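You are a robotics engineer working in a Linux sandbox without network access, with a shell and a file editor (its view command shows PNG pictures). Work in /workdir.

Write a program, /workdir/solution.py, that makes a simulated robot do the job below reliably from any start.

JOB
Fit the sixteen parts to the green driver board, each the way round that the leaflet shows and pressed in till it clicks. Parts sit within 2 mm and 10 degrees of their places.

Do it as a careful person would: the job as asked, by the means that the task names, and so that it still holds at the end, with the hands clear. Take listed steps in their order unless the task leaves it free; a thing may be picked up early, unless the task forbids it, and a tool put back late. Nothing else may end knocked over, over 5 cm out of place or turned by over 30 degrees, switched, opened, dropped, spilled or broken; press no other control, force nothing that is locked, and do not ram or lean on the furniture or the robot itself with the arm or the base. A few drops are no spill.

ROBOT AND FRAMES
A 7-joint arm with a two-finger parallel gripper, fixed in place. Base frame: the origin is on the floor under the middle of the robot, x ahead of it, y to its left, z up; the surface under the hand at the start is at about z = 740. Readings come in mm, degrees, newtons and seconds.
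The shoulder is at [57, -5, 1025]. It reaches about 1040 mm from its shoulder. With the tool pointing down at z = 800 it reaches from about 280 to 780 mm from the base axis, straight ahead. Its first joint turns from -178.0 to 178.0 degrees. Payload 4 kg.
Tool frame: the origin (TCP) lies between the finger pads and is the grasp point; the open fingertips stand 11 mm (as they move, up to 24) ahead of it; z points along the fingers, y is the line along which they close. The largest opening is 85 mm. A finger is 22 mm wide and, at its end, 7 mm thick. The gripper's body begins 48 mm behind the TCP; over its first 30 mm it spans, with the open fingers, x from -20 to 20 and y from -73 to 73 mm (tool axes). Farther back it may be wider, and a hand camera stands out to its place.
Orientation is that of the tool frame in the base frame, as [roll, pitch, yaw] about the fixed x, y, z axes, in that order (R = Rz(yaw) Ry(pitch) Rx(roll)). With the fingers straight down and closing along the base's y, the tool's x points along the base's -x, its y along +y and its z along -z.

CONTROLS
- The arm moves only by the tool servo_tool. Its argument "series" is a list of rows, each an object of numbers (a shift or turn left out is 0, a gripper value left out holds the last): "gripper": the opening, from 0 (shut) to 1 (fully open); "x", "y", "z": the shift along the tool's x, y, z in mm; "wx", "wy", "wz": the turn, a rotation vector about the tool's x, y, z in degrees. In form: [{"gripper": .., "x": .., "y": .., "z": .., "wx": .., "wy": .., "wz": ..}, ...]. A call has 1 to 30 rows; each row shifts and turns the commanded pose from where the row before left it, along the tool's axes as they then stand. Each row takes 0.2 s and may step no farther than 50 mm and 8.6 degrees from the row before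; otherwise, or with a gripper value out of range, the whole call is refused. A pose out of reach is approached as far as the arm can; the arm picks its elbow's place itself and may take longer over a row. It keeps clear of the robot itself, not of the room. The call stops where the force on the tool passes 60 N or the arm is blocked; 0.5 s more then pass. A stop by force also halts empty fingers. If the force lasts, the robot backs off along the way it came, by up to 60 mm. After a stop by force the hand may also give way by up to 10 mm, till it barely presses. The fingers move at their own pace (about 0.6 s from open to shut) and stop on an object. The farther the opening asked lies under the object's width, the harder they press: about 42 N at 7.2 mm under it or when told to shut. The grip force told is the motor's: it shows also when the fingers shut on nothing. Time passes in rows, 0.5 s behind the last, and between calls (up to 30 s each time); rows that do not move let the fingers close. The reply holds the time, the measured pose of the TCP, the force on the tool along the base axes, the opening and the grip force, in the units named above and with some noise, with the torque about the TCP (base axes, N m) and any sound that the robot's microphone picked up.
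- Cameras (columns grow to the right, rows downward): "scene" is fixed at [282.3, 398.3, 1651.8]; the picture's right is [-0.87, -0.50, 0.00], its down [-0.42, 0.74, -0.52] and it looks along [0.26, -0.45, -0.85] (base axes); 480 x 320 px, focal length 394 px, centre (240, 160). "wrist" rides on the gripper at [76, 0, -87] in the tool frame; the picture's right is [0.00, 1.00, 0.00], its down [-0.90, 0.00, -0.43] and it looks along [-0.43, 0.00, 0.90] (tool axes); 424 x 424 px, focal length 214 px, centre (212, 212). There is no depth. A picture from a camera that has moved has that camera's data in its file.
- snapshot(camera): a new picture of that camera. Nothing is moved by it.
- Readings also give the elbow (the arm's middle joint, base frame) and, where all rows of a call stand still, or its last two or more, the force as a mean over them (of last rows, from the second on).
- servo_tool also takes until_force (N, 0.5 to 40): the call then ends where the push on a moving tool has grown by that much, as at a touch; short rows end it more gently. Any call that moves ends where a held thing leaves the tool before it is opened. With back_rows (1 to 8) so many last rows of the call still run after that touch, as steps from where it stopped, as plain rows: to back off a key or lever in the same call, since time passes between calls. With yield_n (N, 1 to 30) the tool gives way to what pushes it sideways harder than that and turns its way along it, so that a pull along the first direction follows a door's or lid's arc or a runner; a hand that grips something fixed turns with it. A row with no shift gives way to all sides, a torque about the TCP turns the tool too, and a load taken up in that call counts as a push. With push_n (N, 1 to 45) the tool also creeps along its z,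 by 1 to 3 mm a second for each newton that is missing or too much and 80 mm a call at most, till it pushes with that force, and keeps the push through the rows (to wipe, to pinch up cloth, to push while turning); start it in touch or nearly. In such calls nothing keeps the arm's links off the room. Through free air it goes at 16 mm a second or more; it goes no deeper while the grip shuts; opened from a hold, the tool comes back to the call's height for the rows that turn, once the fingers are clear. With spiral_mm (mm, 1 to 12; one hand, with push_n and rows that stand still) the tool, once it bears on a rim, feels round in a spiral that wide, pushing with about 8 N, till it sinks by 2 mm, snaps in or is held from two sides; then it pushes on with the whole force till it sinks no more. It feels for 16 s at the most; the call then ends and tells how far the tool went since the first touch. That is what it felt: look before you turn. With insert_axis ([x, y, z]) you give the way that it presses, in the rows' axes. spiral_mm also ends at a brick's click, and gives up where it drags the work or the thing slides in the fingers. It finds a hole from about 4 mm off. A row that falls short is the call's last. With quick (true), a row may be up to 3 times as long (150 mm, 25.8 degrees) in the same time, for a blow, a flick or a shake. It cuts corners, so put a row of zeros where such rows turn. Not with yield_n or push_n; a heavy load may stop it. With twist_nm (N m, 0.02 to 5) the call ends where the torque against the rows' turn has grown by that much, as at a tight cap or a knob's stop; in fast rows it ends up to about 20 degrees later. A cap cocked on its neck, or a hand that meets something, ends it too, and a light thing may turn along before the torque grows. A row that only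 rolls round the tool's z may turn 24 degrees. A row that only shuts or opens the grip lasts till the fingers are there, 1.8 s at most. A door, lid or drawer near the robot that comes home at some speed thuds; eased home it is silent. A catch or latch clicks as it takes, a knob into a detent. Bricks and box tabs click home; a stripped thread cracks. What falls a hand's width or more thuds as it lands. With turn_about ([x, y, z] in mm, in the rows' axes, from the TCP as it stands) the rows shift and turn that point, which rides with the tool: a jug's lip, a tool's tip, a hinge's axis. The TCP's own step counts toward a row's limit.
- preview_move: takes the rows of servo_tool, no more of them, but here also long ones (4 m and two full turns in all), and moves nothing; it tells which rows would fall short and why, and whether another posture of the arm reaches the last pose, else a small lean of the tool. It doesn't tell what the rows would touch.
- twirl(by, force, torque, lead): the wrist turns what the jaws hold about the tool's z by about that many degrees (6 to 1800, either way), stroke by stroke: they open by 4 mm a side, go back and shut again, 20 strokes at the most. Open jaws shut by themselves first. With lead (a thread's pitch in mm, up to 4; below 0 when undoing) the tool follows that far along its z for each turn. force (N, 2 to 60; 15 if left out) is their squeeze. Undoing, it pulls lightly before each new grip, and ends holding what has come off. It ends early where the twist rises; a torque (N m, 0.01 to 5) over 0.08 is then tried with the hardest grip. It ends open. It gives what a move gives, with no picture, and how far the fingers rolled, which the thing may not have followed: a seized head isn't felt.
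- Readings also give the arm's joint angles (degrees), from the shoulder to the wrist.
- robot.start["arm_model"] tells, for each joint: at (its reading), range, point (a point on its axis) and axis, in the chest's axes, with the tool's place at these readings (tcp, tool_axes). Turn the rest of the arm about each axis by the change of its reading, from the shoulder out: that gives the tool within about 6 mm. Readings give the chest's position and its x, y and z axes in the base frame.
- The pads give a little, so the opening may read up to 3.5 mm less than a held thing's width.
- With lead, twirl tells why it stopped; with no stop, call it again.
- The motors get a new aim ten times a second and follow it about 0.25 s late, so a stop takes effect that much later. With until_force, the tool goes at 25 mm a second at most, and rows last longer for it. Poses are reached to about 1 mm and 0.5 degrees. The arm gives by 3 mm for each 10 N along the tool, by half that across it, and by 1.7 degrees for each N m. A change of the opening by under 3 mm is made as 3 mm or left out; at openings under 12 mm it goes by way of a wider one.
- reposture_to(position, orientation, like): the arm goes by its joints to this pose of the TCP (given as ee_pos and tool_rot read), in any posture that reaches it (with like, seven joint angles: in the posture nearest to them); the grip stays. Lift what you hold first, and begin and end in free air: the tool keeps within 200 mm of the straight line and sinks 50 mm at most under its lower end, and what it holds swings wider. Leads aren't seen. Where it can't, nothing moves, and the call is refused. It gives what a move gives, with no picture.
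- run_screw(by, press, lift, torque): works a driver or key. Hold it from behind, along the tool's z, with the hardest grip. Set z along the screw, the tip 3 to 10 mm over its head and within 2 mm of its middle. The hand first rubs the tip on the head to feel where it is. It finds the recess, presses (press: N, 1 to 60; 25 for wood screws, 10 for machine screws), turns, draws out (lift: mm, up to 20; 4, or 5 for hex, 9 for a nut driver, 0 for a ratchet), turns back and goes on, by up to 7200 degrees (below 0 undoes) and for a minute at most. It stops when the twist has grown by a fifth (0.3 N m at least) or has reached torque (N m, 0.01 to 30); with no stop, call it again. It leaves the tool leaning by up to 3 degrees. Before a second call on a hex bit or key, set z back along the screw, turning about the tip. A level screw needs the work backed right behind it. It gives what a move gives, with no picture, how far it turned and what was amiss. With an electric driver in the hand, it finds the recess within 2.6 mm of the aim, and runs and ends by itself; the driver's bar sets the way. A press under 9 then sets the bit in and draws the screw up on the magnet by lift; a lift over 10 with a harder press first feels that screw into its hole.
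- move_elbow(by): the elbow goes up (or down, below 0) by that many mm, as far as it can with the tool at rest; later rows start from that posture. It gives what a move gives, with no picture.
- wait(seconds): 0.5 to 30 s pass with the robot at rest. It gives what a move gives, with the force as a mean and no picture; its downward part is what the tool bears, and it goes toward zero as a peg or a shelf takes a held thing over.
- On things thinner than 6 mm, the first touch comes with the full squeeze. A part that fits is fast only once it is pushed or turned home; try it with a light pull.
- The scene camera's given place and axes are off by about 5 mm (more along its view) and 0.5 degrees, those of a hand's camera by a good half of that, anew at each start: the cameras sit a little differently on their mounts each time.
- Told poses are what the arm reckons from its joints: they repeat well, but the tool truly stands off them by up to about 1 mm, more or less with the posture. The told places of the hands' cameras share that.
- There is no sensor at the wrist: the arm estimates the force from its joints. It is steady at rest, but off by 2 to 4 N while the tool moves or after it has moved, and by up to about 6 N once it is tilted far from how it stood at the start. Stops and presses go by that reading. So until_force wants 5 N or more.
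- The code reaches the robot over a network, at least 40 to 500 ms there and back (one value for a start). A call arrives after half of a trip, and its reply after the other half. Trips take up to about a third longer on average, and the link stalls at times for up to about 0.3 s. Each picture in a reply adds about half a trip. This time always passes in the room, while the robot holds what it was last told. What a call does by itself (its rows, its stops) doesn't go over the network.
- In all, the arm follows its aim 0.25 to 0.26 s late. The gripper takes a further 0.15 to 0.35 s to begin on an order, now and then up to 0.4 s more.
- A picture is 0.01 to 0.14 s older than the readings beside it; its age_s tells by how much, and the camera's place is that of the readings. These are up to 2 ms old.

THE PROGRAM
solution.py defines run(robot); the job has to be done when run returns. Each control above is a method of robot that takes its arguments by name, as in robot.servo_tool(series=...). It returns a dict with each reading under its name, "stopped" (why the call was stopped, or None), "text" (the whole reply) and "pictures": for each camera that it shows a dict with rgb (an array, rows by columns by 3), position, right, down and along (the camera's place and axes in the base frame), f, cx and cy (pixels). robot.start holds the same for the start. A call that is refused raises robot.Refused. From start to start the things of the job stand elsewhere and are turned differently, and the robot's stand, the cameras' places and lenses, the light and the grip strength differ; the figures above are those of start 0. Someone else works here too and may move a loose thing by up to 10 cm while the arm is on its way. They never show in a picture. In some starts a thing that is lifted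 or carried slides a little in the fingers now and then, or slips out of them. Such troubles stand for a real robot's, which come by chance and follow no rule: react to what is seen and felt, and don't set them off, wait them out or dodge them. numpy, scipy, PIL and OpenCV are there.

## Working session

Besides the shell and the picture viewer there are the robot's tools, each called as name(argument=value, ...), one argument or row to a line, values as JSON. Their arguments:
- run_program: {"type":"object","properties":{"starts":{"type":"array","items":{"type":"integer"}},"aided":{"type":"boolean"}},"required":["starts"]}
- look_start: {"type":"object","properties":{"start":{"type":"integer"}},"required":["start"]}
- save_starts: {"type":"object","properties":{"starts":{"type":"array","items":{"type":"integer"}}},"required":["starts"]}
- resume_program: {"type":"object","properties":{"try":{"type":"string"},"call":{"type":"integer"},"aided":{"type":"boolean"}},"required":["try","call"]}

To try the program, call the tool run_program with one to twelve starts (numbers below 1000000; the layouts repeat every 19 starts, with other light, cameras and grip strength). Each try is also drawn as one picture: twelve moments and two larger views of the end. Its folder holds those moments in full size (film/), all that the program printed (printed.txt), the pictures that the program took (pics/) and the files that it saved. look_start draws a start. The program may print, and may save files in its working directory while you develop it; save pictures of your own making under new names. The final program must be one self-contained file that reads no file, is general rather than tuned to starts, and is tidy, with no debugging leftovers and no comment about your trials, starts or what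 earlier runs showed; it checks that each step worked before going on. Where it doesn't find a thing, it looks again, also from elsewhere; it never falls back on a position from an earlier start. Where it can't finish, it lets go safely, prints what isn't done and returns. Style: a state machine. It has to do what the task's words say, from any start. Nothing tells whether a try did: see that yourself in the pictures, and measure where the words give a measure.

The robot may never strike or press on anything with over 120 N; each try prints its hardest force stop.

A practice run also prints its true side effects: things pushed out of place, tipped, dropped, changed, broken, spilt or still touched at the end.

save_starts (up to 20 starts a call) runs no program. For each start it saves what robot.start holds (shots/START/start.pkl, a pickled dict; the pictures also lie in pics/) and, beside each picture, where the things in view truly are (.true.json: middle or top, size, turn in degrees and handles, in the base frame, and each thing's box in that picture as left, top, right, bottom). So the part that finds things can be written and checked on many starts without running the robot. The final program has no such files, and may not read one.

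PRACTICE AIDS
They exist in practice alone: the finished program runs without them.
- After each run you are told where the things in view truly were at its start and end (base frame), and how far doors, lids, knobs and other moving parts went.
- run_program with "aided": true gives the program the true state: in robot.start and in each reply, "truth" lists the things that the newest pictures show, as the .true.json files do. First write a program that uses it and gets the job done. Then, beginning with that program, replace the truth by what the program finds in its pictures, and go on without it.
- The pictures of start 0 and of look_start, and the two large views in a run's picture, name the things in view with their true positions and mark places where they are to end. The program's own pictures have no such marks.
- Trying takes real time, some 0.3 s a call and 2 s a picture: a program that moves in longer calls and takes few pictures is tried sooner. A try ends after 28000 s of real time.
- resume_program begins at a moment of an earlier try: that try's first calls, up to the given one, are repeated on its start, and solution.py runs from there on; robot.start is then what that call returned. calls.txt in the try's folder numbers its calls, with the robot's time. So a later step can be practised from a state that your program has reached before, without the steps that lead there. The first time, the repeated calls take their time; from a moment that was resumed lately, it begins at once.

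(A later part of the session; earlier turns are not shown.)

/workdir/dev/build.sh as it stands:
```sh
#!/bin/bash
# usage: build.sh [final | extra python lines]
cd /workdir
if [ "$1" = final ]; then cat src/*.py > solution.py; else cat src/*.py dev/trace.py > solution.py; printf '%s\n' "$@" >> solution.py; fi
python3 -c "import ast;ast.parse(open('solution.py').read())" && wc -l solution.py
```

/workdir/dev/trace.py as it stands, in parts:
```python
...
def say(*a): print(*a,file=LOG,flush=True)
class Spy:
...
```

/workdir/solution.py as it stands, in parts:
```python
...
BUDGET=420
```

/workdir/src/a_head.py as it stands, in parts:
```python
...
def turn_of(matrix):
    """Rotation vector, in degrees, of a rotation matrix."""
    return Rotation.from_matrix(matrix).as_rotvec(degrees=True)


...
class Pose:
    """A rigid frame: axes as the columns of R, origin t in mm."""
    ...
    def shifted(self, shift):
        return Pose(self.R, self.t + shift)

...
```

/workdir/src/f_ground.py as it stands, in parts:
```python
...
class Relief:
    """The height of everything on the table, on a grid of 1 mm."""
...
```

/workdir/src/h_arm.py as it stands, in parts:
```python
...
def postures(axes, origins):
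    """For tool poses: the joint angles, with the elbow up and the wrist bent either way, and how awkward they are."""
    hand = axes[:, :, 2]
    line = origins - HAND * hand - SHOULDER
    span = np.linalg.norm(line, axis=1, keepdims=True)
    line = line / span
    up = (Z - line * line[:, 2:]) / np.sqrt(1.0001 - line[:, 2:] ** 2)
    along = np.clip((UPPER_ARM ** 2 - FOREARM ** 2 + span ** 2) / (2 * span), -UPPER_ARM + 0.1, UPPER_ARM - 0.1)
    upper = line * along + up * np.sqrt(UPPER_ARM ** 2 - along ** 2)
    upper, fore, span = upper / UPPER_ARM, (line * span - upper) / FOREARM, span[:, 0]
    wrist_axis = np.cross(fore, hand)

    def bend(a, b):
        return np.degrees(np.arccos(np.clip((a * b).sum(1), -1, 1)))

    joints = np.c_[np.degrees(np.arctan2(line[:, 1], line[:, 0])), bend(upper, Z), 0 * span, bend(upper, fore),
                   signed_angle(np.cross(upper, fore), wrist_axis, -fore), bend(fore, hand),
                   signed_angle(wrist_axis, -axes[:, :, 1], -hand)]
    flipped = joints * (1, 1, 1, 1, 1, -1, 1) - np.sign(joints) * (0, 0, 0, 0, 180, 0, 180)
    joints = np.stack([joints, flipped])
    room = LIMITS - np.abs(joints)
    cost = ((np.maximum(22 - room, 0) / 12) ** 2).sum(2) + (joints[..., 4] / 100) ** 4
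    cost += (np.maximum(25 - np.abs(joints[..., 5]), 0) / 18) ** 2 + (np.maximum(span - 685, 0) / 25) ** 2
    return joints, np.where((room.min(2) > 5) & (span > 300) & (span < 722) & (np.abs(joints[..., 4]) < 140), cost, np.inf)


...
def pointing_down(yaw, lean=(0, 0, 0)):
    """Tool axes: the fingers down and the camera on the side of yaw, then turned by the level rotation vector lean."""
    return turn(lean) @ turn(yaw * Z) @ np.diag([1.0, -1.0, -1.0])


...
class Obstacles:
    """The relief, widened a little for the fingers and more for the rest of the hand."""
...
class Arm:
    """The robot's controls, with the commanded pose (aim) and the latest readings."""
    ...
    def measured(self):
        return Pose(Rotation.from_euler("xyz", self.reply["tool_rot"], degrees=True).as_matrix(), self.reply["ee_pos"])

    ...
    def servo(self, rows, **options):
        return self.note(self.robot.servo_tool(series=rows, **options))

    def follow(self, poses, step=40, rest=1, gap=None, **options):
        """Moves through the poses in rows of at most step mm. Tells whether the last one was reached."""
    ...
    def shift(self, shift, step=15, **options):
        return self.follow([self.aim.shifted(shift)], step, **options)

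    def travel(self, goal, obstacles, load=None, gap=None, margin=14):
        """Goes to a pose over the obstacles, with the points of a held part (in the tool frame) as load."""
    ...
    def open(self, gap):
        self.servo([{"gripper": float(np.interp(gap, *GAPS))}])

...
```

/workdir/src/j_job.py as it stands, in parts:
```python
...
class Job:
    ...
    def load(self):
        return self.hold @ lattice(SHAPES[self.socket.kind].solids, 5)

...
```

```bash
cd /workdir && sed -n 120,260p runs/015_start0/x.txt | cut -c1-170 | grep -v "NO ROUTE\|repos"; grep -c "NO ROUTE" runs/015_start*/x.txt; grep -v "^ " runs/015_start0/x.txt | awk '{printf "%s ",$3}' | cut -c1-2500
```

```text
   grasp 2.7 w18.0 s5.0 tilt-3
   #164 seen [-1.1 -1.8  1. ] sup1062 mis0.41
#170 t367 WEIGH 
   #172 hand [ 0.9 -0.  -2. ] [ 1.5 -0.   0.1] sup760 mis0.25 gap 18.7 
#172 t367 CARRY 
   #174 hand [ 0.8 -0.  -2. ] [ 1.6 -0.3  0.2] sup769 mis0.26 gap 18.7 
      offset [0.84, 0.41, 29.81] [-0.   0.5  0.2] F [ 0.8 -0.3  1.1]
#174 t370 ALIGN 
   #176 hand [ 0.6  0.  -1.7] [ 1.4 -0.7  0.4] sup743 mis0.32 gap 18.7 
      offset [-0.24, -0.37, 2.11] [-0.4  0.1 -0.3] F [-1.6 -2.6  1. ]
   #178 hand [ 0.6 -0.  -1.7] [ 2.  -0.5  0.5] sup745 mis0.29 gap 18.7 
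      offset [0.44, -0.1, 2.38] [ 0.5 -0.3  0.1] F [ 1.2 -2.7  0.5]
   #180 hand [ 0.6 -0.  -1.8] [ 1.9 -0.5  0.4] sup741 mis0.34 gap 18.7 
      offset [0.2, -0.23, 2.14] [ 0.  -0.1  0.3] F [-2.  -2.2  0.4]
   #183 hand [ 0.5  0.  -1.6] [ 1.5 -0.6  0.4] sup728 mis0.29 gap 18.7 
      offset [-0.82, 0.05, 2.12] [-0.4  0.  -0.2] F [-0.4  0.4  0.9]
   #186 hand [ 0.5 -0.  -1.7] [ 1.9 -0.5  0.4] sup752 mis0.33 gap 18.7 
      offset [0.29, -0.25, 2.99] [ 0.  -0.1 -0.2] F [-2.1 -1.5  0.4]
#186 t385 INSERT 
   #189 hand [ 0.3 -0.  -1.4] [ 1.4 -0.8  0.2] sup754 mis0.33 gap 18.7 
   board 1 [-1.2 -0.3  0.1] [-0.1 -3.6 -0. ] mis0.17
      offset [0.92, -0.35, 1.11] [3.  2.2 0.4] F [-1.3 -0.9  2.7]
   #191 hand [ 0.5  0.  -1.7] [ 1.7 -0.7  0.4] sup732 mis0.30 gap 18.7 
      offset [0.03, -0.2, 2.09] [-0.1  0.4  0.1] F [ 0.3 -0.9 -0.4]
#191 t393 ALIGN 
   #194 hand [ 0.5 -0.  -1.7] [ 2.3 -0.6  0.4] sup731 mis0.31 gap 18.7 
      offset [-0.34, 0.43, 2.51] [ 0.8 -0.4  0.1] F [ 1.2 -1.3 -1.3]
   #196 hand [ 0.6 -0.  -1.8] [ 1.9 -0.5  0.3] sup736 mis0.34 gap 18.7 
      offset [-0.52, -0.06, 2.5] [-0.2 -0.   0.2] F [-0.2  0.  -0.4]
#196 t399 INSERT 
   #198 hand [ 0.5 -0.1 -1.6] [ 1.8 -0.7  0.1] sup756 mis0.37 gap 18.7 
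   board 1 [-1.1 -0.1  0.2] [-0.1 -3.9 -0. ] mis0.16
      offset [-0.37, -0.25, 1.43] [3.3 2.1 0.4] F [-4.6 -0.9  3.1]
   #200 hand [ 0.5  0.  -1.6] [ 1.5 -0.7  0.3] sup739 mis0.31 gap 18.7 
      offset [-0.4, -0.24, 2.34] [-0.5  0.1 -0.3] F [-1.  -0.2  0.4]
#200 t406 ALIGN 
   #203 hand [ 0.5  0.  -1.6] [ 1.6 -0.5  0.4] sup732 mis0.28 gap 18.7 
      offset [0.41, -0.27, 2.19] [-0.1  0.   0. ] F [ 0.  -1.8  0.4]
   #205 hand [ 0.6  0.  -1.7] [ 1.6 -0.6  0.3] sup731 mis0.29 gap 18.7 
      offset [0.47, -0.38, 2.33] [-0.1  0.   0. ] F [ 0.1 -1.8  0.5]
   #207 hand [ 0.6  0.  -1.7] [ 1.4 -0.6  0.3] sup738 mis0.30 gap 18.7 
      offset [0.99, 0.52, 3.2] [-0.3  0.2  0.1] F [ 0.5 -0.8  1.6]
   #209 hand [ 0.5 -0.  -1.7] [ 1.9 -0.6  0.3] sup730 mis0.31 gap 18.7 
      offset [0.55, -0.11, 2.3] [ 0.7 -0.1  0. ] F [-1.2 -2.8 -0.5]
#209 t417 INSERT 
   #212 hand [ 0.4 -0.  -1.5] [ 1.8 -0.8  0.1] sup756 mis0.38 gap 18.7 
   board 1 [-1.   0.1 -0. ] [-0.2 -3.  -0.1] mis0.16
      offset [0.43, -0.25, 1.34] [2.8 1.8 0.3] F [-1.6 -1.8  3.5]
   #214 hand [ 0.7  0.  -1.9] [ 1.6 -0.7  0.4] sup735 mis0.32 gap 18.7 
      offset [0.75, -0.25, 1.82] [-0.1  0.2  0. ] F [ 0.7 -0.9 -0.5]
#214 t424 ALIGN 
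   #217 hand [ 0.6  0.  -1.8] [ 1.5 -0.6  0.3] sup729 mis0.32 gap 18.7 
      offset [-0.26, 0.28, 2.73] [-0.2  0.   0. ] F [ 0.4 -1.9 -0.2]
   #219 hand [ 0.4  0.  -1.5] [ 1.7 -0.7  0.3] sup725 mis0.29 gap 18.7 
      offset [-0.16, -0.86, 2.45] [ 0.4 -0.   0.1] F [-0.5 -0.8 -0.9]
#219 t431 INSERT 
    #220 servo  [ 432.7 -177.3  800.4] F [-0.2  0.4  0.2] gap 18.7 stopped in row 9: TOUCH 
   #221 hand [ 0.4 -0.  -1.5] [ 1.1 -0.8  0.1] sup744 mis0.33 gap 18.7 
   board 1 [-0.4 -0.   0.1] [-0.  -1.8  0. ] mis0.11
      offset [-0.26, -0.3, 1.04] [ 1.1  1.  -0.1] F [-0.2  0.4  0.2]
   #223 hand [ 0.5  0.  -1.6] [ 1.  -0.7  0.2] sup722 mis0.31 gap 18.7 
      offset [-0.66, 0.35, 3.39] [-0.4  0.1 -0.2] F [-1.  -1.1 -1.4]
#223 t437 ALIGN 
   #225 hand [ 0.8 -0.  -2. ] [ 1.4 -0.3  0.2] sup726 mis0.32 gap 18.7 
      offset [0.2, 1.26, 2.94] [ 0.3 -0.6 -0.1] F [-2.3 -0.8 -1. ]
   #227 hand [ 0.7  0.  -1.8] [ 0.9 -0.4  0.1] sup743 mis0.31 gap 18.7 
      offset [0.22, -0.27, 2.74] [-0.4  0.1  0.4] F [ 0.2 -2.2  0.6]
   #229 hand [ 0.9 -0.  -2.1] [ 1.  -0.3  0.1] sup738 mis0.32 gap 18.7 
      offset [0.05, 1.08, 3.09] [-0.2  0.  -0.1] F [-1.1 -0.8  1.1]
   #231 hand [ 0.8  0.  -2. ] [ 1.1 -0.2  0.1] sup736 mis0.35 gap 18.7 
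      offset [-0.26, -0.26, 2.44] [ 0.3 -0.2  0.1] F [-0.5 -1.9 -1.1]
   #234 hand [ 0.  -0.1 -0.8] [ 0.5 -0.8  0.4] sup709 mis0.44 gap 18.3 
      offset [-0.27, 0.22, 1.18] [-0.5  0.9 -0.1] F [ 1.  -3.3  0.1]
#234 t450 INSERT 
   #236 hand [-0.5 -0.1 -0.2] [ 0.5 -1.2  0. ] sup726 mis0.47 gap 18.3 
   board 1 [-0.9  0.  -0.1] [-0.2 -3.3 -0. ] mis0.15
      offset [-0.22, 0.24, 0.64] [2.8 2.1 0.3] F [-1.4 -0.4  0.7]
   #239 hand [-0.  -0.1 -0.8] [ 0.4 -0.9  0.3] sup684 mis0.43 gap 18.3 
      offset [-0.35, 0.63, 1.51] [ 0.2 -0.  -0. ] F [-0.9 -2.1  1.2]
#239 t457 ALIGN 
   #242 hand [ 0.  -0.1 -0.8] [ 0.3 -0.8  0.3] sup643 mis0.45 gap 18.3 
      offset [-1.73, 0.06, 2.27] [-0.4  0.1  0. ] F [ 1.  -1.8 -0.1]
   #244 hand [-0.1 -0.1 -0.7] [ 0.3 -0.8  0.3] sup650 mis0.39 gap 18.3 
      offset [-0.99, -0.26, 2.59] [ 0.  -0.1  0. ] F [-0.2 -1.  -1.4]
   #246 hand [-0.1 -0.1 -0.8] [ 0.8 -0.7  0.4] sup666 mis0.40 gap 18.3 
      offset [-0.94, -0.1, 2.59] [ 0.6 -0.2 -0. ] F [-0.2 -1.1 -1.4]
#246 t467 INSERT 
   #249 hand [-0.5 -0.1 -0.2] [ 0.6 -1.2 -0. ] sup715 mis0.46 gap 18.3 
   board 1 [-1.2 -0.2  0.1] [-0.1 -2.9  0. ] mis0.14
      offset [-1.29, 0.25, 0.34] [2.4 1.9 0.3] F [-1.2 -0.3  1.3]
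   #252 hand [ 0.2 -0.1 -1. ] [ 0.1 -0.5  0.3] sup655 mis0.43 gap 18.3 
      offset [-0.84, 0.83, 2.7] [-0.6 -0.1  0.1] F [-1.8  0.3 -1.1]
#252 t474 ALIGN 
   #254 hand [ 0.2 -0.1 -1. ] [ 0.6 -0.7  0.4] sup689 mis0.42 gap 18.3 
      offset [0.69, 0.0, 2.64] [ 0.2  0.4 -0. ] F [-0.5 -1.1  0.6]
   #257 hand [ 0.2 -0.1 -1. ] [ 0.2 -0.6  0.2] sup712 mis0.46 gap 18.3 
      offset [2.36, 0.39, 2.75] [-0.1 -0.3  0.1] F [-0.5  0.6  0.4]
   #259 hand [-0.1 -0.1 -0.7] [ 0.2 -0.9  0.3] sup680 mis0.41 gap 18.3 
      offset [0.55, -0.04, 1.35] [-0.  0.  0.] F [-1.5 -0.8 -0.9]
   #262 hand [ 0.1 -0.1 -1. ] [ 0.4 -0.5  0.3] sup704 mis0.45 gap 18.3 
      offset [1.56, -0.44, 2.87] [0.3 0.1 0. ] F [ 0.5 -0.9 -1. ]
   #264 hand [ 0.  -0.1 -0.9] [ 0.5 -0.5  0.2] sup688 mis0.45 gap 18.3 
      offset [1.11, 0.8, 2.74] [-0.2 -0.2  0. ] F [-0.9 -0.6 -0.5]
#264 t489 INSERT 
   #267 hand [-0.6 -0.1 -0. ] [ 0.4 -1.4  0.1] sup701 mis0.43 gap 18.3 
   board 1 [-1.2  0.1 -0.3] [-0.2 -3.4 -0.1] mis0.14
      offset [0.64, 0.17, 0.11] [3.2 2.5 0.2] F [-3.7 -0.4  1.2]
   #270 hand [-0.3 -0.1 -0.4] [ 0.6 -1.   0.4] sup684 mis0.44 gap 18.3 
      offset [0.52, -0.63, 1.07] [ 0.1  0.4 -0.1] F [ 0.2 -2.6 -0.9]
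#270 t497 ALIGN 
   #273 hand [ 0.1 -0.1 -0.9] [ 0.3 -0.8  0.3] sup660 mis0.38 gap 18.3 
      offset [0.52, 0.75, 2.53] [-0.3  0.1 -0.1] F [-1.5 -0.9  1.3]
   #276 hand [-0.1 -0.1 -0.8] [ 0.6 -0.7  0.3] sup689 mis0.45 gap 18.3 
      offset [-0.08, -0.54, 2.66] [ 0.4 -0.2 -0. ] F [-2.4 -0.3 -0.2]
   #278 hand [-0.  -0.1 -0.8] [ 0.4 -0.9  0.4] sup673 mis0.41 gap 18.3 
      offset [0.33, 0.17, 2.64] [-0.3  0.2 -0.1] F [-1.1  0.5  0.6]
   #281 hand [ 0.  -0.  -0.8] [ 0.1 -0.7  0.3] sup677 mis0.44 gap 18.3 
      offset [-0.13, -0.14, 2.9] [-0.1 -0.3 -0. ] F [-0.6  0.1  0.5]
#281 t509 INSERT 
   #283 hand [-0.6 -0.1 -0.1] [ 0.6 -1.4  0.1] sup700 mis0.44 gap 18.3 
   board 1 [-1.2 -0.2 -0.1] [-0.1 -3.   0. ] mis0.15
      offset [-0.71, 0.2, 0.06] [3.2 1.9 0.2] F [-3.4  0.6  1.9]
#285 t518 PUT_ASIDE 
    #290 servo  [ 415.5 -337.6  770.1] F [-0.3 -2.6  1.9] gap 18.3 stopped in row 13: TOUCH 
#293 t532 INSPECT ('controller', 0)
   study controller 2 [ 416.1 -336.9  747.4] tilt1 sup1438 mis0.28 lead0.38 so0.98
   study controller 3 [ 416.1 -336.9  747.4] tilt0 sup1409 mis0.24 lead1.00 so0.97
#303 t553 PICK 
   grasp 2.0 w18.0 s5.0 tilt-7
   #306 seen [ 0.1 -0.1  0.6] sup1103 mis0.17
#312 t575 WEIGH 
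   #313 hand [ 0.7  0.1 -0.5] [-0.9  1.4 -0.1] sup968 mis0.25 gap 18.3 
#313 t575 CARRY 
   #315 hand [ 0.8  0.1 -0.7] [-1.2  1.1  0. ] sup663 mis0.20 gap 18.3 
      offset [-0.45, 0.41, 31.55] [ 0.7  0.1 -0.5] F [ 0.5 -3.1  0.4]
#315 t578 ALIGN 
   #317 hand [ 1.   0.1 -0.9] [-0.8  1.1  0.1] sup811 mis0.23 gap 18.3 
      offset [0.1, 0.18, 3.24] [-0.2 -0.3 -0. ] F [-1.1 -1.5  0.7]
#317 t582 INSERT 
runs/015_start0/x.txt:92
runs/015_start1/x.txt:45
runs/015_start3/x.txt:49
SURVEY CHOOSE INSPECT PICK WEIGH CARRY ALIGN INSERT ALIGN INSERT ALIGN INSERT ALIGN INSERT RELEASE VERIFY PRESS VERIFY PRESS VERIFY PRESS VERIFY INSPECT PICK WEIGH CARRY ALIGN INSERT ALIGN INSERT ALIGN INSERT ALIGN INSERT ALIGN INSERT ALIGN INSERT ALIGN INSERT ALIGN INSERT PUT_ASIDE INSPECT PICK WEIGH CARRY ALIGN INSERT ALIGN INSERT RELEASE VERIFY INSPECT PICK PUT_ASIDE INSPECT PICK PUT_ASIDE INSPECT PICK PUT_ASIDE INSPECT PICK PUT_ASIDE INSPECT PICK PUT_ASIDE INSPECT PICK PUT_ASIDE INSPECT PICK PUT_ASIDE INSPECT PICK PUT_ASIDE INSPECT PICK PUT_ASIDE INSPECT PICK PUT_ASIDE INSPECT PICK PUT_ASIDE INSPECT PICK PUT_ASIDE INSPECT PICK PUT_ASIDE INSPECT PICK PUT_ASIDE INSPECT PICK PUT_ASIDE INSPECT PICK PUT_ASIDE INSPECT PICK PUT_ASIDE INSPECT PICK PUT_ASIDE INSPECT PICK PUT_ASIDE INSPECT PICK PUT_ASIDE INSPECT PICK PUT_ASIDE INSPECT PICK PUT_ASIDE INSPECT PICK PUT_ASIDE INSPECT PICK PUT_ASIDE INSPECT PICK PUT_ASIDE INSPECT PICK PUT_ASIDE INSPECT PICK PUT_ASIDE INSPECT PICK PUT_ASIDE INSPECT PICK PUT_ASIDE INSPECT PICK PUT_ASIDE INSPECT PICK PUT_ASIDE INSPECT PICK PUT_ASIDE INSPECT PICK PUT_ASIDE INSPECT PICK PUT_ASIDE INSPECT PICK PUT_ASIDE INSPECT PICK PUT_ASIDE INSPECT PICK PUT_ASIDE INSPECT PICK PUT_ASIDE INSPECT PICK PUT_ASIDE INSPECT PICK PUT_ASIDE INSPECT PICK PUT_ASIDE INSPECT PICK PUT_ASIDE INSPECT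 PICK PUT_ASIDE INSPECT PICK PUT_ASIDE INSPECT PICK PUT_ASIDE INSPECT PICK PUT_ASIDE INSPECT PICK PUT_ASIDE INSPECT PICK PUT_ASIDE INSPECT PICK PUT_ASIDE LOST SEEK TIME LEAVE 
```

```bash
cd /workdir && for s in 1 3; do echo == $s; head -110 runs/015_start$s/x.txt | cut -c1-170 | grep -v "NO ROUTE\|repos"; done
```

```text
== 1
#0 t0 SURVEY 
   board 5 [3.2 0.5 2.4] [ 0.6 -0.6 -0.6] mis1.00
   board 17 [-1.2  0.6 -2.5] [-0.5  0.6 -0. ] mis0.11
   spotted [('relay', [531, -144, 766]), ('power ', [714, -23, 762]), ('contro', [756, 77, 754]), ('relay', [748, 149, 765]), ('chip', [798, 393, 753]), ('capaci', [685, 
   spotted [('driver', [554, 460, 765])]
#37 t85 CHOOSE 
#37 t85 INSPECT ('controller', 0)
   study controller 2 [755.8  76.6 756.3] tilt0 sup1324 mis0.22 lead1.00 so0.99
   study controller 3 [755.8  76.6 756.3] tilt0 sup1270 mis0.30 lead1.00 so0.99
#44 t118 PICK 
   grasp 2.0 w18.0 s5.0 tilt+0
   #46 seen [ 0.1  0.8 -0.3] sup1053 mis0.43
#52 t136 WEIGH 
   #53 hand [ 0.3 -0.1 -0.1] [0.7 0.7 0.3] sup778 mis0.43 gap 18.5 
#53 t136 CARRY 
   #55 hand [ 1.   0.1 -1. ] [-1.9 -0.1  0.4] sup113 mis0.42 gap 18.5 
      offset [2.66, -0.31, 27.4] [ 2.7 -1.  -0.6] F [ 1.2 -1.2  0.8]
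#55 t140 ALIGN 
   #57 hand [ 1.2  0.  -1.4] [-1.1 -0.2  0.4] sup163 mis0.37 gap 18.5 
      offset [-0.38, -0.18, 4.22] [-0.9  0.3 -0.2] F [ 0.5 -0.2  1.8]
   #59 hand [ 1.1 -0.  -1.3] [-1.  -0.6  0.4] sup131 mis0.35 gap 18.5 
      offset [0.08, 0.09, 2.05] [-0.3 -0.8  0.2] F [ 0.9 -0.4  2.1]
#59 t146 INSERT 
    #60 servo  [557.2  58.4 800.4] F [ 0.8 -0.9  0.5] gap 18.5 stopped in row 8: TOUCH 
   #61 hand [ 0.6  0.1 -0.8] [-1.6 -0.9  0.7] sup-6 mis0.32 gap 18.5 
      offset [1.17, 0.26, -0.28] [ 0.7 -0.5 -0.6] F [ 0.8 -0.9  0.5]
   #63 hand [ 1.  -0.  -1.1] [-1.1 -0.4  0.6] sup34 mis0.31 gap 18.5 
      offset [0.71, 0.1, 4.94] [ 0.1  0.  -0.4] F [ 0.8  0.1 -0.4]
#63 t153 ALIGN 
   #65 hand [ 1.1 -0.  -1.2] [-0.9 -0.4  0.5] sup102 mis0.34 gap 18.5 
      offset [0.68, -0.01, 3.11] [-0.1  0.1  0.2] F [1.  0.2 1.6]
#65 t155 INSERT 
    #66 servo  [557.3  58.6 800.5] F [ 1.5 -0.3  1.5] gap 18.5 stopped in row 10: TOUCH 
   #67 hand [ 0.8 -0.  -1. ] [-0.8 -0.8  0.6] sup135 mis0.36 gap 18.5 
      offset [1.16, 0.01, -0.17] [-0.2 -0.4  0. ] F [ 1.5 -0.3  1.5]
   #69 hand [ 1.1 -0.  -1.2] [-0.9 -0.3  0.5] sup161 mis0.37 gap 18.5 
      offset [0.8, 0.3, 5.12] [-0.1  0.2  0. ] F [0.8 0.3 0.2]
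#69 t162 ALIGN 
   #71 hand [ 9.7 -0.2 -1.7] [ 93.1  -0.6 153.8] sup24 mis0.11 gap 18.5 MOVED
   board 1 [ 0.2  0.2 -1.2] [-0.6 -0.2 -0.1] mis0.11
      offset [-17.02, -0.65, 8.11] [ -92.7   -2.3 -153.8] F [0.4 0.1 0.1]
#72 t168 PUT_ASIDE 
#79 t183 INSPECT ('controller', 0)
   study controller 2 [415.6 345.4 747.3] tilt0 sup1058 mis0.17 lead1.00 so0.97
   study controller 3 [415.4 345.5 747.4] tilt0 sup1185 mis0.21 lead1.00 so0.96
#85 t197 PICK 
   grasp 1.9 w18.0 s5.0 tilt+0
   #90 seen [0.2 0.5 0. ] sup1253 mis0.34
#96 t226 WEIGH 
   #97 hand [-0.9 -0.1 -0.4] [0.6 1.6 0.3] sup850 mis0.39 gap 18.5 
#97 t226 CARRY 
   #99 hand [-0.9 -0.  -0.5] [0.3 1.1 0. ] sup373 mis0.35 gap 18.5 
      offset [1.25, -0.93, 29.64] [-0.5  0.6  0.5] F [ 0.3 -0.3  0.5]
#99 t231 ALIGN 
   #101 hand [-0.3 -0.  -1.3] [ 0.4  1.5 -0.2] sup495 mis0.49 gap 18.5 
      offset [1.29, -0.2, 3.25] [-0.1 -0.7  0.2] F [ 0.  -1.6  0.8]
   #104 hand [-0.2  0.  -1.4] [-0.3  1.6 -0.2] sup516 mis0.46 gap 18.5 
      offset [-0.32, -0.27, 2.59] [-0.5  0.1 -0.2] F [-0.7 -1.5  0.9]
   #106 hand [-0.2  0.  -1.3] [-0.   1.5 -0.1] sup441 mis0.43 gap 18.5 
      offset [-0.5, 0.0, 2.58] [0.2 0.3 0.3] F [ 1.   0.1 -0.1]
   #109 hand [-0.4  0.  -1.2] [-0.   1.6 -0.1] sup436 mis0.42 gap 18.5 
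      offset [0.49, -0.21, 2.19] [ 0.  -0.2 -0.3] F [ 1.8 -0.1  2.1]
   #112 hand [-0.3  0.  -1.3] [ 0.1  1.7 -0.1] sup472 mis0.47 gap 18.5 
      offset [0.32, -0.15, 2.49] [ 0.2 -0.3 -0.3] F [2.7 0.  1.7]
#112 t246 INSERT 
    #113 servo  [557.7  57.2 801. ] F [ 1.8 -1.1  2.4] gap 18.5 stopped in row 9: TOUCH 
   #114 hand [-0.4  0.  -1.3] [ 0.1  1.8 -0.1] sup464 mis0.43 gap 18.5 
      offset [-0.37, -0.19, 0.32] [0.1 0.2 0.2] F [ 1.8 -1.1  2.4]
   #116 hand [-0.3 -0.  -1.2] [ 0.2  1.4 -0.1] sup454 mis0.41 gap 18.5 
      offset [-0.38, 0.08, 5.57] [0.3 0.7 0.2] F [ 1.6 -0.9 -1.7]
#116 t254 ALIGN 
   #118 hand [-0.3 -0.  -1.3] [ 0.   1.7 -0.2] sup434 mis0.47 gap 18.5 
      offset [-1.11, -0.73, 2.41] [-0.2 -0.5  0.4] F [ 1.  -2.2  1. ]
   #120 hand [-0.3  0.  -1.2] [0.1 1.7 0. ] sup452 mis0.39 gap 18.5 
      offset [-0.67, 0.49, 2.34] [-0.3  0.  -0.3] F [ 1.5 -1.2  0.5]
   #123 hand [-0.1  0.  -1.5] [-0.2  1.6 -0.1] sup477 mis0.45 gap 18.5 
      offset [-0.15, -0.27, 2.57] [-0.1  0.4 -0.2] F [ 1.4 -1.4  0.9]
   #125 hand [-0.2  0.  -1.4] [-0.1  1.5 -0. ] sup464 mis0.47 gap 18.5 
      offset [-0.77, 0.23, 2.71] [ 0.1 -0.   0.2] F [2.5 0.7 0.2]
#125 t266 INSERT 
    #126 servo  [557.7  57.  801.1] F [1.5 1.  1.4] gap 18.5 stopped in row 8: TOUCH 
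   #127 hand [-0.5  0.  -1.1] [-0.3  1.8 -0.1] sup512 mis0.51 gap 18.5 
      offset [-0.59, -0.26, 0.33] [-0.1 -0.3  0. ] F [1.5 1.  1.4]
   #129 hand [-0.3  0.  -1.2] [-0.1  1.5 -0.1] sup400 mis0.40 gap 18.5 
      offset [-1.02, -0.22, 5.15] [-0.   0.1  0. ] F [-0.8  0.3 -0.3]
#129 t272 ALIGN 
   #131 hand [-0.3 -0.  -1.2] [ 0.3  1.4 -0. ] sup417 mis0.41 gap 18.5 
      offset [0.1, 0.26, 3.44] [ 0.6 -0.2 -0.1] F [-0.2  0.8  0.5]
   #133 hand [-0.5 -0.  -1.2] [ 0.1  1.8 -0.1] sup470 mis0.44 gap 18.5 
      offset [1.0, -0.19, 2.31] [-0.4 -0.4  0. ] F [2.8 0.5 0.2]
   #135 hand [-0.4  0.  -1.1] [-0.2  1.6 -0.2] sup462 mis0.43 gap 18.5 
      offset [0.89, -0.23, 2.31] [-0.3 -0.   0.1] F [ 2.  -0.8 -0.1]
#135 t281 INSERT 
    #136 servo  [557.7  58.5 801.2] F [1.3 0.4 0.1] gap 18.5 stopped in row 8: TOUCH 
   #138 hand [-0.6 -0.  -1. ] [-0.1  1.9 -0. ] sup499 mis0.47 gap 18.5 
      offset [0.85, -0.25, 0.16] [ 0.2 -0.1  0. ] F [1.3 0.4 0.1]
   #140 hand [-0.4  0.  -1.2] [ 0.1  1.6 -0. ] sup432 mis0.43 gap 18.5 
      offset [1.05, 0.43, 5.55] [0.5 0.2 0. ] F [-1.1 -0.2 -0.3]
#140 t288 ALIGN 
   #142 hand [-0.2 -0.  -1.4] [ 0.   1.7 -0.1] sup469 mis0.44 gap 18.5 
      offset [0.16, -0.22, 3.02] [-0. -0.  0.] F [-2.3 -0.4  2.3]
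   #144 hand [-0.1 -0.1 -1.5] [ 0.1  1.9 -0.3] sup431 mis0.45 gap 18.5 
      offset [-0.37, -1.46, 3.13] [-0.  -0.3  0.2] F [-1.2  0.1  1. ]
   #146 hand [-0.  -0.  -1.6] [-0.1  1.8 -0.1] sup494 mis0.44 gap 18.5 
      offset [0.0, -0.22, 2.33] [-0.4  0.3 -0.4] F [ 0.5 -1.8  0.9]
   #148 hand [-0.1  0.  -1.5] [-0.2  1.5 -0.1] sup484 mis0.45 gap 18.5 
      offset [0.61, -0.34, 2.3] [0.2 0.3 0. ] F [-1.3 -1.7  2.5]
   #151 hand [-0.2 -0.  -1.5] [-0.1  1.9 -0.2] sup432 mis0.43 gap 18.5 
== 3
#0 t0 SURVEY 
   board 5 [-2.   1.1  2.6] [ 0.5 -0.8 -0.3] mis1.00
   board 17 [ 1.  -0.1 -2.9] [-0.6  0.7  0.3] mis0.09
   spotted [('relay', [751, -327, 747]), ('relay', [724, -102, 768]), ('contro', [767, 169, 756]), ('power ', [769, -153, 763]), ('capaci', [622, -94, 761]), ('plug', [51
#34 t58 CHOOSE 
#34 t58 INSPECT ('controller', 0)
   study controller 2 [767.3 169.  755.8] tilt0 sup1306 mis0.32 lead1.00 so0.99
   study controller 3 [767.3 169.  755.8] tilt0 sup933 mis0.38 lead1.00 so0.99
#42 t92 PICK 
   grasp 2.7 w18.0 s5.0 tilt+15
   #44 seen [-0.3 -0.  -1. ] sup1250 mis0.39
#50 t103 WEIGH 
   #51 hand [-1.   0.1  0.4] [-0.5  0.5 -0.7] sup844 mis0.66 gap 18.8 
#51 t103 CARRY 
   #53 hand [-5.  -0.  -2.9] [ -42.6   -0.9 -174.6] sup-164 mis0.24 gap 18.8 MOVED
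      offset [-4.23, -0.45, 36.24] [ 84.6  -0.1 157.7] F [ 0.5 -0.1  0.2]
#53 t107 ALIGN 
#54 t108 PUT_ASIDE 
#61 t119 INSPECT ('controller', 0)
   study controller 2 [545.5 -98.9 756.1] tilt0 sup1322 mis0.15 lead1.00 so0.99
   study controller 3 [545.4 -98.8 756.1] tilt0 sup1310 mis0.14 lead1.00 so0.99
#67 t128 PICK 
   grasp 2.5 w18.0 s5.0 tilt+8
   #69 seen [0.1 0.3 0.2] sup1195 mis0.27
#75 t142 WEIGH 
   #76 hand [ 0.6 -0.1 -1.1] [ 1.3  2.5 -0. ] sup960 mis0.32 gap 18.8 
#76 t142 CARRY 
   #78 hand [ 0.8 -0.1 -1.2] [ 0.9  3.2 -0.1] sup220 mis0.63 gap 18.5 
      offset [0.54, -0.84, 30.32] [0.8 1.3 0. ] F [-0.4  0.1  0.7]
#78 t145 ALIGN 
   #80 hand [-0.2 -0.1 -0.9] [ 1.2 -1.3 -0.1] sup542 mis0.68 gap 18.5 
   board 1 [-0.3 -0.1  1.4] [0.2 1.  0.2] mis0.13
      offset [1.14, -0.33, 2.55] [-0.4 -3.3 -0.1] F [ 0.4 -0.8  1.4]
   #82 hand [-0.4 -0.1 -1. ] [ 0.5 -3.4 -0.3] sup413 mis0.46 gap 18.5 
   board 1 [ 0.1 -0.3 -1.5] [-0.2 -1.1 -0.2] mis0.09
      offset [0.42, -0.27, 2.51] [ 0.5 -3.6  0.1] F [1.2 2.4 1.8]
   #84 hand [-0.4 -0.1 -1.1] [ 0.8 -2.9 -0.3] sup475 mis0.37 gap 18.5 
      offset [0.3, -0.37, 2.03] [-0.4  0.5  0.1] F [0.6 3.  2.1]
   #86 hand [-0.2 -0.1 -1.4] [ 0.7 -2.5 -0.4] sup173 mis0.33 gap 18.5 
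      offset [-0.27, 1.26, 3.31] [ 0.3  0.7 -0.3] F [0.6 0.  1.3]
   #88 hand [-0.6 -0.1 -0.9] [ 0.9 -2.2 -0.2] sup463 mis0.37 gap 18.5 
      offset [-0.38, -0.35, 2.05] [0.  0.5 0. ] F [0.4 0.6 1.2]
#88 t153 INSERT 
    #89 servo  [723.   -9.3 802.4] F [0.3 0.7 2.4] gap 18.5 stopped in row 8: TOUCH 
   #90 hand [-0.9 -0.  -0.6] [ 0.3 -2.4 -0.2] sup401 mis0.34 gap 18.5 
      offset [-0.0, -0.24, -0.12] [ 0.6 -0.1 -0.2] F [0.3 0.7 2.4]
   #92 hand [-0.4 -0.1 -1.1] [ 0.4 -3.  -0.3] sup500 mis0.41 gap 18.5 
      offset [-0.35, -0.46, 5.67] [ 0.6 -1.   0.1] F [-0.5 -0.1  0.1]
#92 t158 ALIGN 
   #94 hand [-0.4 -0.1 -0.9] [ 0.5 -3.4 -0.3] sup230 mis0.35 gap 18.5 
      offset [0.66, -0.63, 2.38] [-0.2 -0.6  0. ] F [ 1.5 -0.1  0.8]
   #96 hand [-0.3 -0.1 -1.1] [ 0.8 -2.9 -0.2] sup196 mis0.32 gap 18.5 
      offset [0.32, -0.03, 2.61] [-0.5  0.6  0.1] F [ 0.1 -0.4 -0.3]
   #98 hand [-0.3 -0.1 -1.1] [ 1.  -3.1 -0.1] sup443 mis0.38 gap 18.5 
      offset [0.6, 0.68, 2.94] [-0.1 -0.  -0. ] F [-0.6 -1.3  0.6]
   #100 hand [-0.6 -0.1 -0.9] [ 0.8 -2.2 -0.2] sup418 mis0.34 gap 18.5 
      offset [1.64, -0.35, 1.96] [0.2 1.  0.2] F [ 1.5 -0.7  0.4]
   #102 hand [-0.3 -0.1 -1.1] [ 0.8 -2.9 -0.1] sup560 mis0.43 gap 18.5 
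      offset [0.3, -0.36, 2.65] [-0.1 -1.  -0.4] F [-0.1  1.1  0.2]
#102 t166 INSERT 
    #103 servo  [722.4  -9.8 802.5] F [1.1 0.1 2.4] gap 18.5 stopped in row 8: TOUCH 
   #104 hand [-0.7 -0.  -0.7] [ 0.4 -2.3 -0. ] sup525 mis0.40 gap 18.5 
      offset [0.05, -0.25, 0.1] [ 0.4  0.3 -0.1] F [1.1 0.1 2.4]
   #106 hand [-0.2 -0.1 -1.2] [ 0.6 -3.4 -0.1] sup524 mis0.41 gap 18.5 
      offset [-0.07, 0.18, 6.47] [ 0.5 -0.5  0.1] F [-0.3 -0.2  0.2]
#106 t170 ALIGN 
   #108 hand [-0.4 -0.1 -0.8] [ 1.2 -1.1 -0.1] sup577 mis0.36 gap 18.5 
      offset [-1.1, -0.48, 1.61] [-1.3  1.7  0.2] F [ 0.8 -0.1  3.1]
   #110 hand [-0.2 -0.1 -1.4] [ 0.3 -2.3 -0.3] sup551 mis0.50 gap 18.5 
      offset [-0.36, 0.38, 3.74] [ 1.7 -0.4 -0.2] F [ 0.3 -0.5  0.9]
   #112 hand [-0.5 -0.1 -0.9] [ 1.1 -1.6 -0. ] sup534 mis0.38 gap 18.5 
      offset [-1.07, -0.43, 1.9] [-1.3  0.3  0.1] F [ 0.2 -0.2  1.2]
   #114 hand [-0.5 -0.1 -1.1] [ 0.7 -2.2 -0.1] sup440 mis0.44 gap 18.5 
      offset [-0.55, -0.31, 2.44] [ 0.4 -0.5 -0.1] F [ 1.5 -0.3  0.7]
   #116 hand [-0.5 -0.1 -1.1] [ 0.7 -2.1 -0. ] sup245 mis0.38 gap 18.5 
      offset [-0.3, -0.26, 2.55] [ 0.2  0.3 -0.2] F [0.3 1.5 0.3]
#116 t178 INSERT 
    #117 servo  [722.7  -9.8 803.1] F [0.7 0.2 0.8] gap 18.5 stopped in row 5: TOUCH 
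   #118 hand [-0.5 -0.1 -1. ] [ 1.2 -1.9 -0.2] sup519 mis0.43 gap 18.5 
      offset [-0.15, -0.42, 0.74] [-0.3  0.3 -0.1] F [0.7 0.2 0.8]
   #120 hand [-0.2 -0.  -1.2] [ 0.9 -2.9 -0.1] sup478 mis0.40 gap 18.5 
      offset [-0.39, 0.78, 7.23] [ 0.1 -0.2 -0.2] F [ 0.4  0.8 -0.2]
#120 t182 ALIGN 
   #122 hand [-0.3 -0.1 -1.2] [ 0.8 -2.5 -0.1] sup430 mis0.41 gap 18.5 
      offset [-0.08, -0.23, 2.58] [0.  0.1 0.3] F [-0.5 -1.1  1.7]
   #124 hand [-0.4 -0.1 -1.2] [ 1.  -2.4 -0.1] sup316 mis0.40 gap 18.5 
      offset [-0.08, -0.27, 2.46] [-0.4  0.2 -0.1] F [-0.5  1.7  0.9]
   #126 hand [-0.5 -0.1 -1.1] [ 1.  -2.5 -0.1] sup371 mis0.40 gap 18.5 
      offset [-0.18, -0.25, 2.09] [-0.4 -0.3  0. ] F [0.2 2.4 2.4]
   #128 hand [-0.2 -0.1 -1.4] [ 0.7 -2.5 -0.1] sup354 mis0.41 gap 18.5 
      offset [-0.11, -0.06, 2.84] [ 0.2 -0.2  0.1] F [2.1 4.1 1. ]
   #130 hand [-0.4 -0.1 -1.1] [ 0.8 -2.5 -0.2] sup395 mis0.39 gap 18.5 
      offset [0.11, -0.0, 2.67] [ 0.2 -0.1  0.2] F [1.1 4.5 2.1]
#130 t190 INSERT 
    #131 servo  [722.7 -10.  802.3] F [1.1 1.6 1.6] gap 18.5 stopped in row 9: TOUCH 
   #132 hand [-0.7 -0.  -0.7] [ 0.7 -2.   0.1] sup522 mis0.38 gap 18.5 
      offset [-0.11, -0.26, -0.37] [-0.5  0.2 -0.4] F [1.1 1.6 1.6]
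   #134 hand [-0.3 -0.  -1.3] [ 0.8 -2.3 -0.1] sup325 mis0.39 gap 18.5 
      offset [-1.0, -0.41, 5.59] [-0.3  0.  -0.1] F [-0.5  0.7  0.4]
#134 t194 ALIGN 
   #136 hand [-0.3 -0.1 -1.1] [ 0.9 -3.3 -0. ] sup452 mis0.40 gap 18.5 
      offset [0.52, -0.36, 2.07] [-0.5 -0.9 -0.2] F [0.9 1.  2. ]
   #138 hand [-0.4 -0.  -1.2] [ 0.7 -2.6 -0. ] sup308 mis0.39 gap 18.5 
      offset [-0.39, -0.78, 3.45] [ 0.3  0.8 -0.2] F [ 0.5 -0.5  1.8]
   #140 hand [-0.4 -0.  -1. ] [ 0.5 -3.4 -0.2] sup480 mis0.46 gap 18.5 
      offset [0.42, -0.18, 2.25] [ 0.8 -0.8  0.4] F [ 0.  -0.8  1.3]
   #142 hand [-0.4 -0.1 -1.1] [ 1.1 -2.2  0. ] sup228 mis0.34 gap 18.5 
      offset [-0.2, -1.21, 3.0] [-0.8  1.5 -0.1] F [ 0.4 -0.8  0.9]
   #144 hand [-0.2  0.  -1.4] [ 0.7 -2.6 -0.2] sup312 mis0.42 gap 18.5 
      offset [0.16, -0.19, 2.57] [ 0.5 -0.7  0. ] F [ 0.  -0.4  0.9]
```

```bash
cd /workdir
cat > dev/x_pos.py <<'E'
def run(robot):
    spy=Spy(robot);arm=Arm(spy);obs=Obstacles(Relief(np.full(Relief.SIZE, 790, "f4")))
    def rep(tag):
        m=arm.measured();say('%-26s'%tag,np.round(m.t-arm.aim.t,2).tolist(),np.round(turn_of(m.R@arm.aim.R.T),2).tolist(),np.array(arm.reply['force']),arm.reply['t'])
    for p,yaw in (((557,58,860),100),((722,-10,860),178)):
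        goal=Pose(pointing_down(yaw-180 if yaw>150 else yaw),p)
        say(arm.travel(goal.shifted(25*Z),obs));rep('arrive');say(arm.reply['joint angles'])
        arm.follow([goal],5,rest=2);rep('down 25')
        for i in range(3): arm.servo([{'x':0.}]*3);rep('still')
        for d in (X,Y):
            for s in (.3,.3,.3,.3,-.3,-.3,-.3,-.3,1,-1): arm.shift(d*s,rest=2);rep('%s %.1f'%(d[:2],s))
        arm.shift(-2*Z,.8,rest=2);rep('down2')
        arm.shift(-2*Z,.8,rest=2);rep('down2')
        for dx in ((0,0,0),(.4,0,0),(0,.4,0),(-.5,-.5,0),(0,0,0)):
            g=goal.shifted(dx)
            arm.follow([g.shifted(5*Z),g],2.5,rest=2);rep('loop %s'%(dx,))
            arm.shift(-3*Z,.8,rest=2,until_force=6);rep('  on down 3')
            arm.shift(-3*Z,.8,rest=2,until_force=6);rep('  on down 3')
E
dev/build.sh "$(cat dev/x_pos.py)"; python3 -c "
import pickle
EV,S=pickle.load(open('runs/015_start1/ev.pkl','rb'))
v=[e for e in EV if e[0]=='view'][30];print(v[1],v[4][:3])"; sed -n 55,62p runs/015_start1/calls.txt | cut -c1-300
```

```text
2144 solution.py
71 [{'name': 'driver board', 'centre': [586.0, 146.0, 761.0], 'size': [250.0, 160.0, 24.0], 'yaw': 100.0, 'tilt': 0, 'foot_top_z': [749.0, 773.0]}, {'name': 'controller module', 'centre': [558.0, 56.0, 781.0], 'size': [46.0, 19.0, 14.0], 'yaw': 101.0, 'tilt': 0, 'foot_top_z': [774.0, 789.0]}, {'name': 'pulse timer chip', 'centre': [798.0, 392.0, 754.0], 'size': [36.0, 17.0, 10.0], 'yaw': 56.0, 'tilt': 0, 'foot_top_z': [749.0, 759.0]}]
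55 140.5 s snapshot
56 143.7 s servo_tool
57 144.1 s snapshot
58 146.3 s servo_tool
59 146.8 s snapshot
60 150.2 s servo_tool
61 150.7 s snapshot
62 153.1 s servo_tool
```

run_program(
  starts=[1],
)

```text
start 1: the program ran to its end; ended at 168 s after 84 calls; force stops 0; side effects: none; picture: runs/016_start1/film.png
truly, at the start (base frame, mm): driver board middle [586.0, 146.0, 761.0], turned 100.0 degrees; controller module middle [756.0, 77.0, 756.0], turned 86.0 degrees; pulse timer chip middle [798.0, 392.0, 754.0], turned 56.0 degrees; power module middle [714.0, -23.0, 765.0], turned 88.0 degrees; capacitor middle [683.0, -79.0, 763.0], turned 26.0 degrees; motor driver middle [802.0, 225.0, 759.0], turned -34.0 degrees; terminal plug middle [572.0, 328.0, 765.0], turned 38.0 degrees; motor driver middle [686.0, 510.0, 759.0], turned -18.0 degrees; terminal plug middle [627.0, 363.0, 765.0], turned -122.0 degrees; motor driver middle [553.0, 460.0, 765.0], turned -90.0 degrees; terminal plug middle [520.0, 489.0, 759.0], turned -103.0 degrees; motor driver middle [626.0, 526.0, 750.0], turned -106.0 degrees; terminal plug middle [514.0, 419.0, 759.0], turned 117.0 degrees; relay middle [748.0, 149.0, 765.0], turned 105.0 degrees; red fuse middle [565.0, -172.0, 751.0], turned 139.0 degrees; relay middle [530.0, -143.0, 765.0], turned 129.0 degrees
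truly, at the end (base frame, mm): driver board middle [586.0, 146.0, 761.0], turned 100.0 degrees; controller module middle [756.0, 77.0, 756.0], turned 86.0 degrees; pulse timer chip middle [798.0, 392.0, 754.0], turned 56.0 degrees; power module middle [714.0, -23.0, 765.0], turned 88.0 degrees; capacitor middle [683.0, -79.0, 763.0], turned 26.0 degrees; motor driver middle [802.0, 225.0, 759.0], turned -34.0 degrees; terminal plug middle [572.0, 328.0, 765.0], turned 38.0 degrees; motor driver middle [686.0, 510.0, 759.0], turned -18.0 degrees; terminal plug middle [627.0, 363.0, 765.0], turned -122.0 degrees; motor driver middle [553.0, 460.0, 765.0], turned -90.0 degrees; terminal plug middle [520.0, 489.0, 759.0], turned -103.0 degrees; motor driver middle [626.0, 526.0, 750.0], turned -106.0 degrees; terminal plug middle [514.0, 419.0, 759.0], turned 117.0 degrees; relay middle [748.0, 149.0, 765.0], turned 105.0 degrees; red fuse middle [565.0, -172.0, 751.0], turned 139.0 degrees; relay middle [530.0, -143.0, 765.0], turned 129.0 degrees
```

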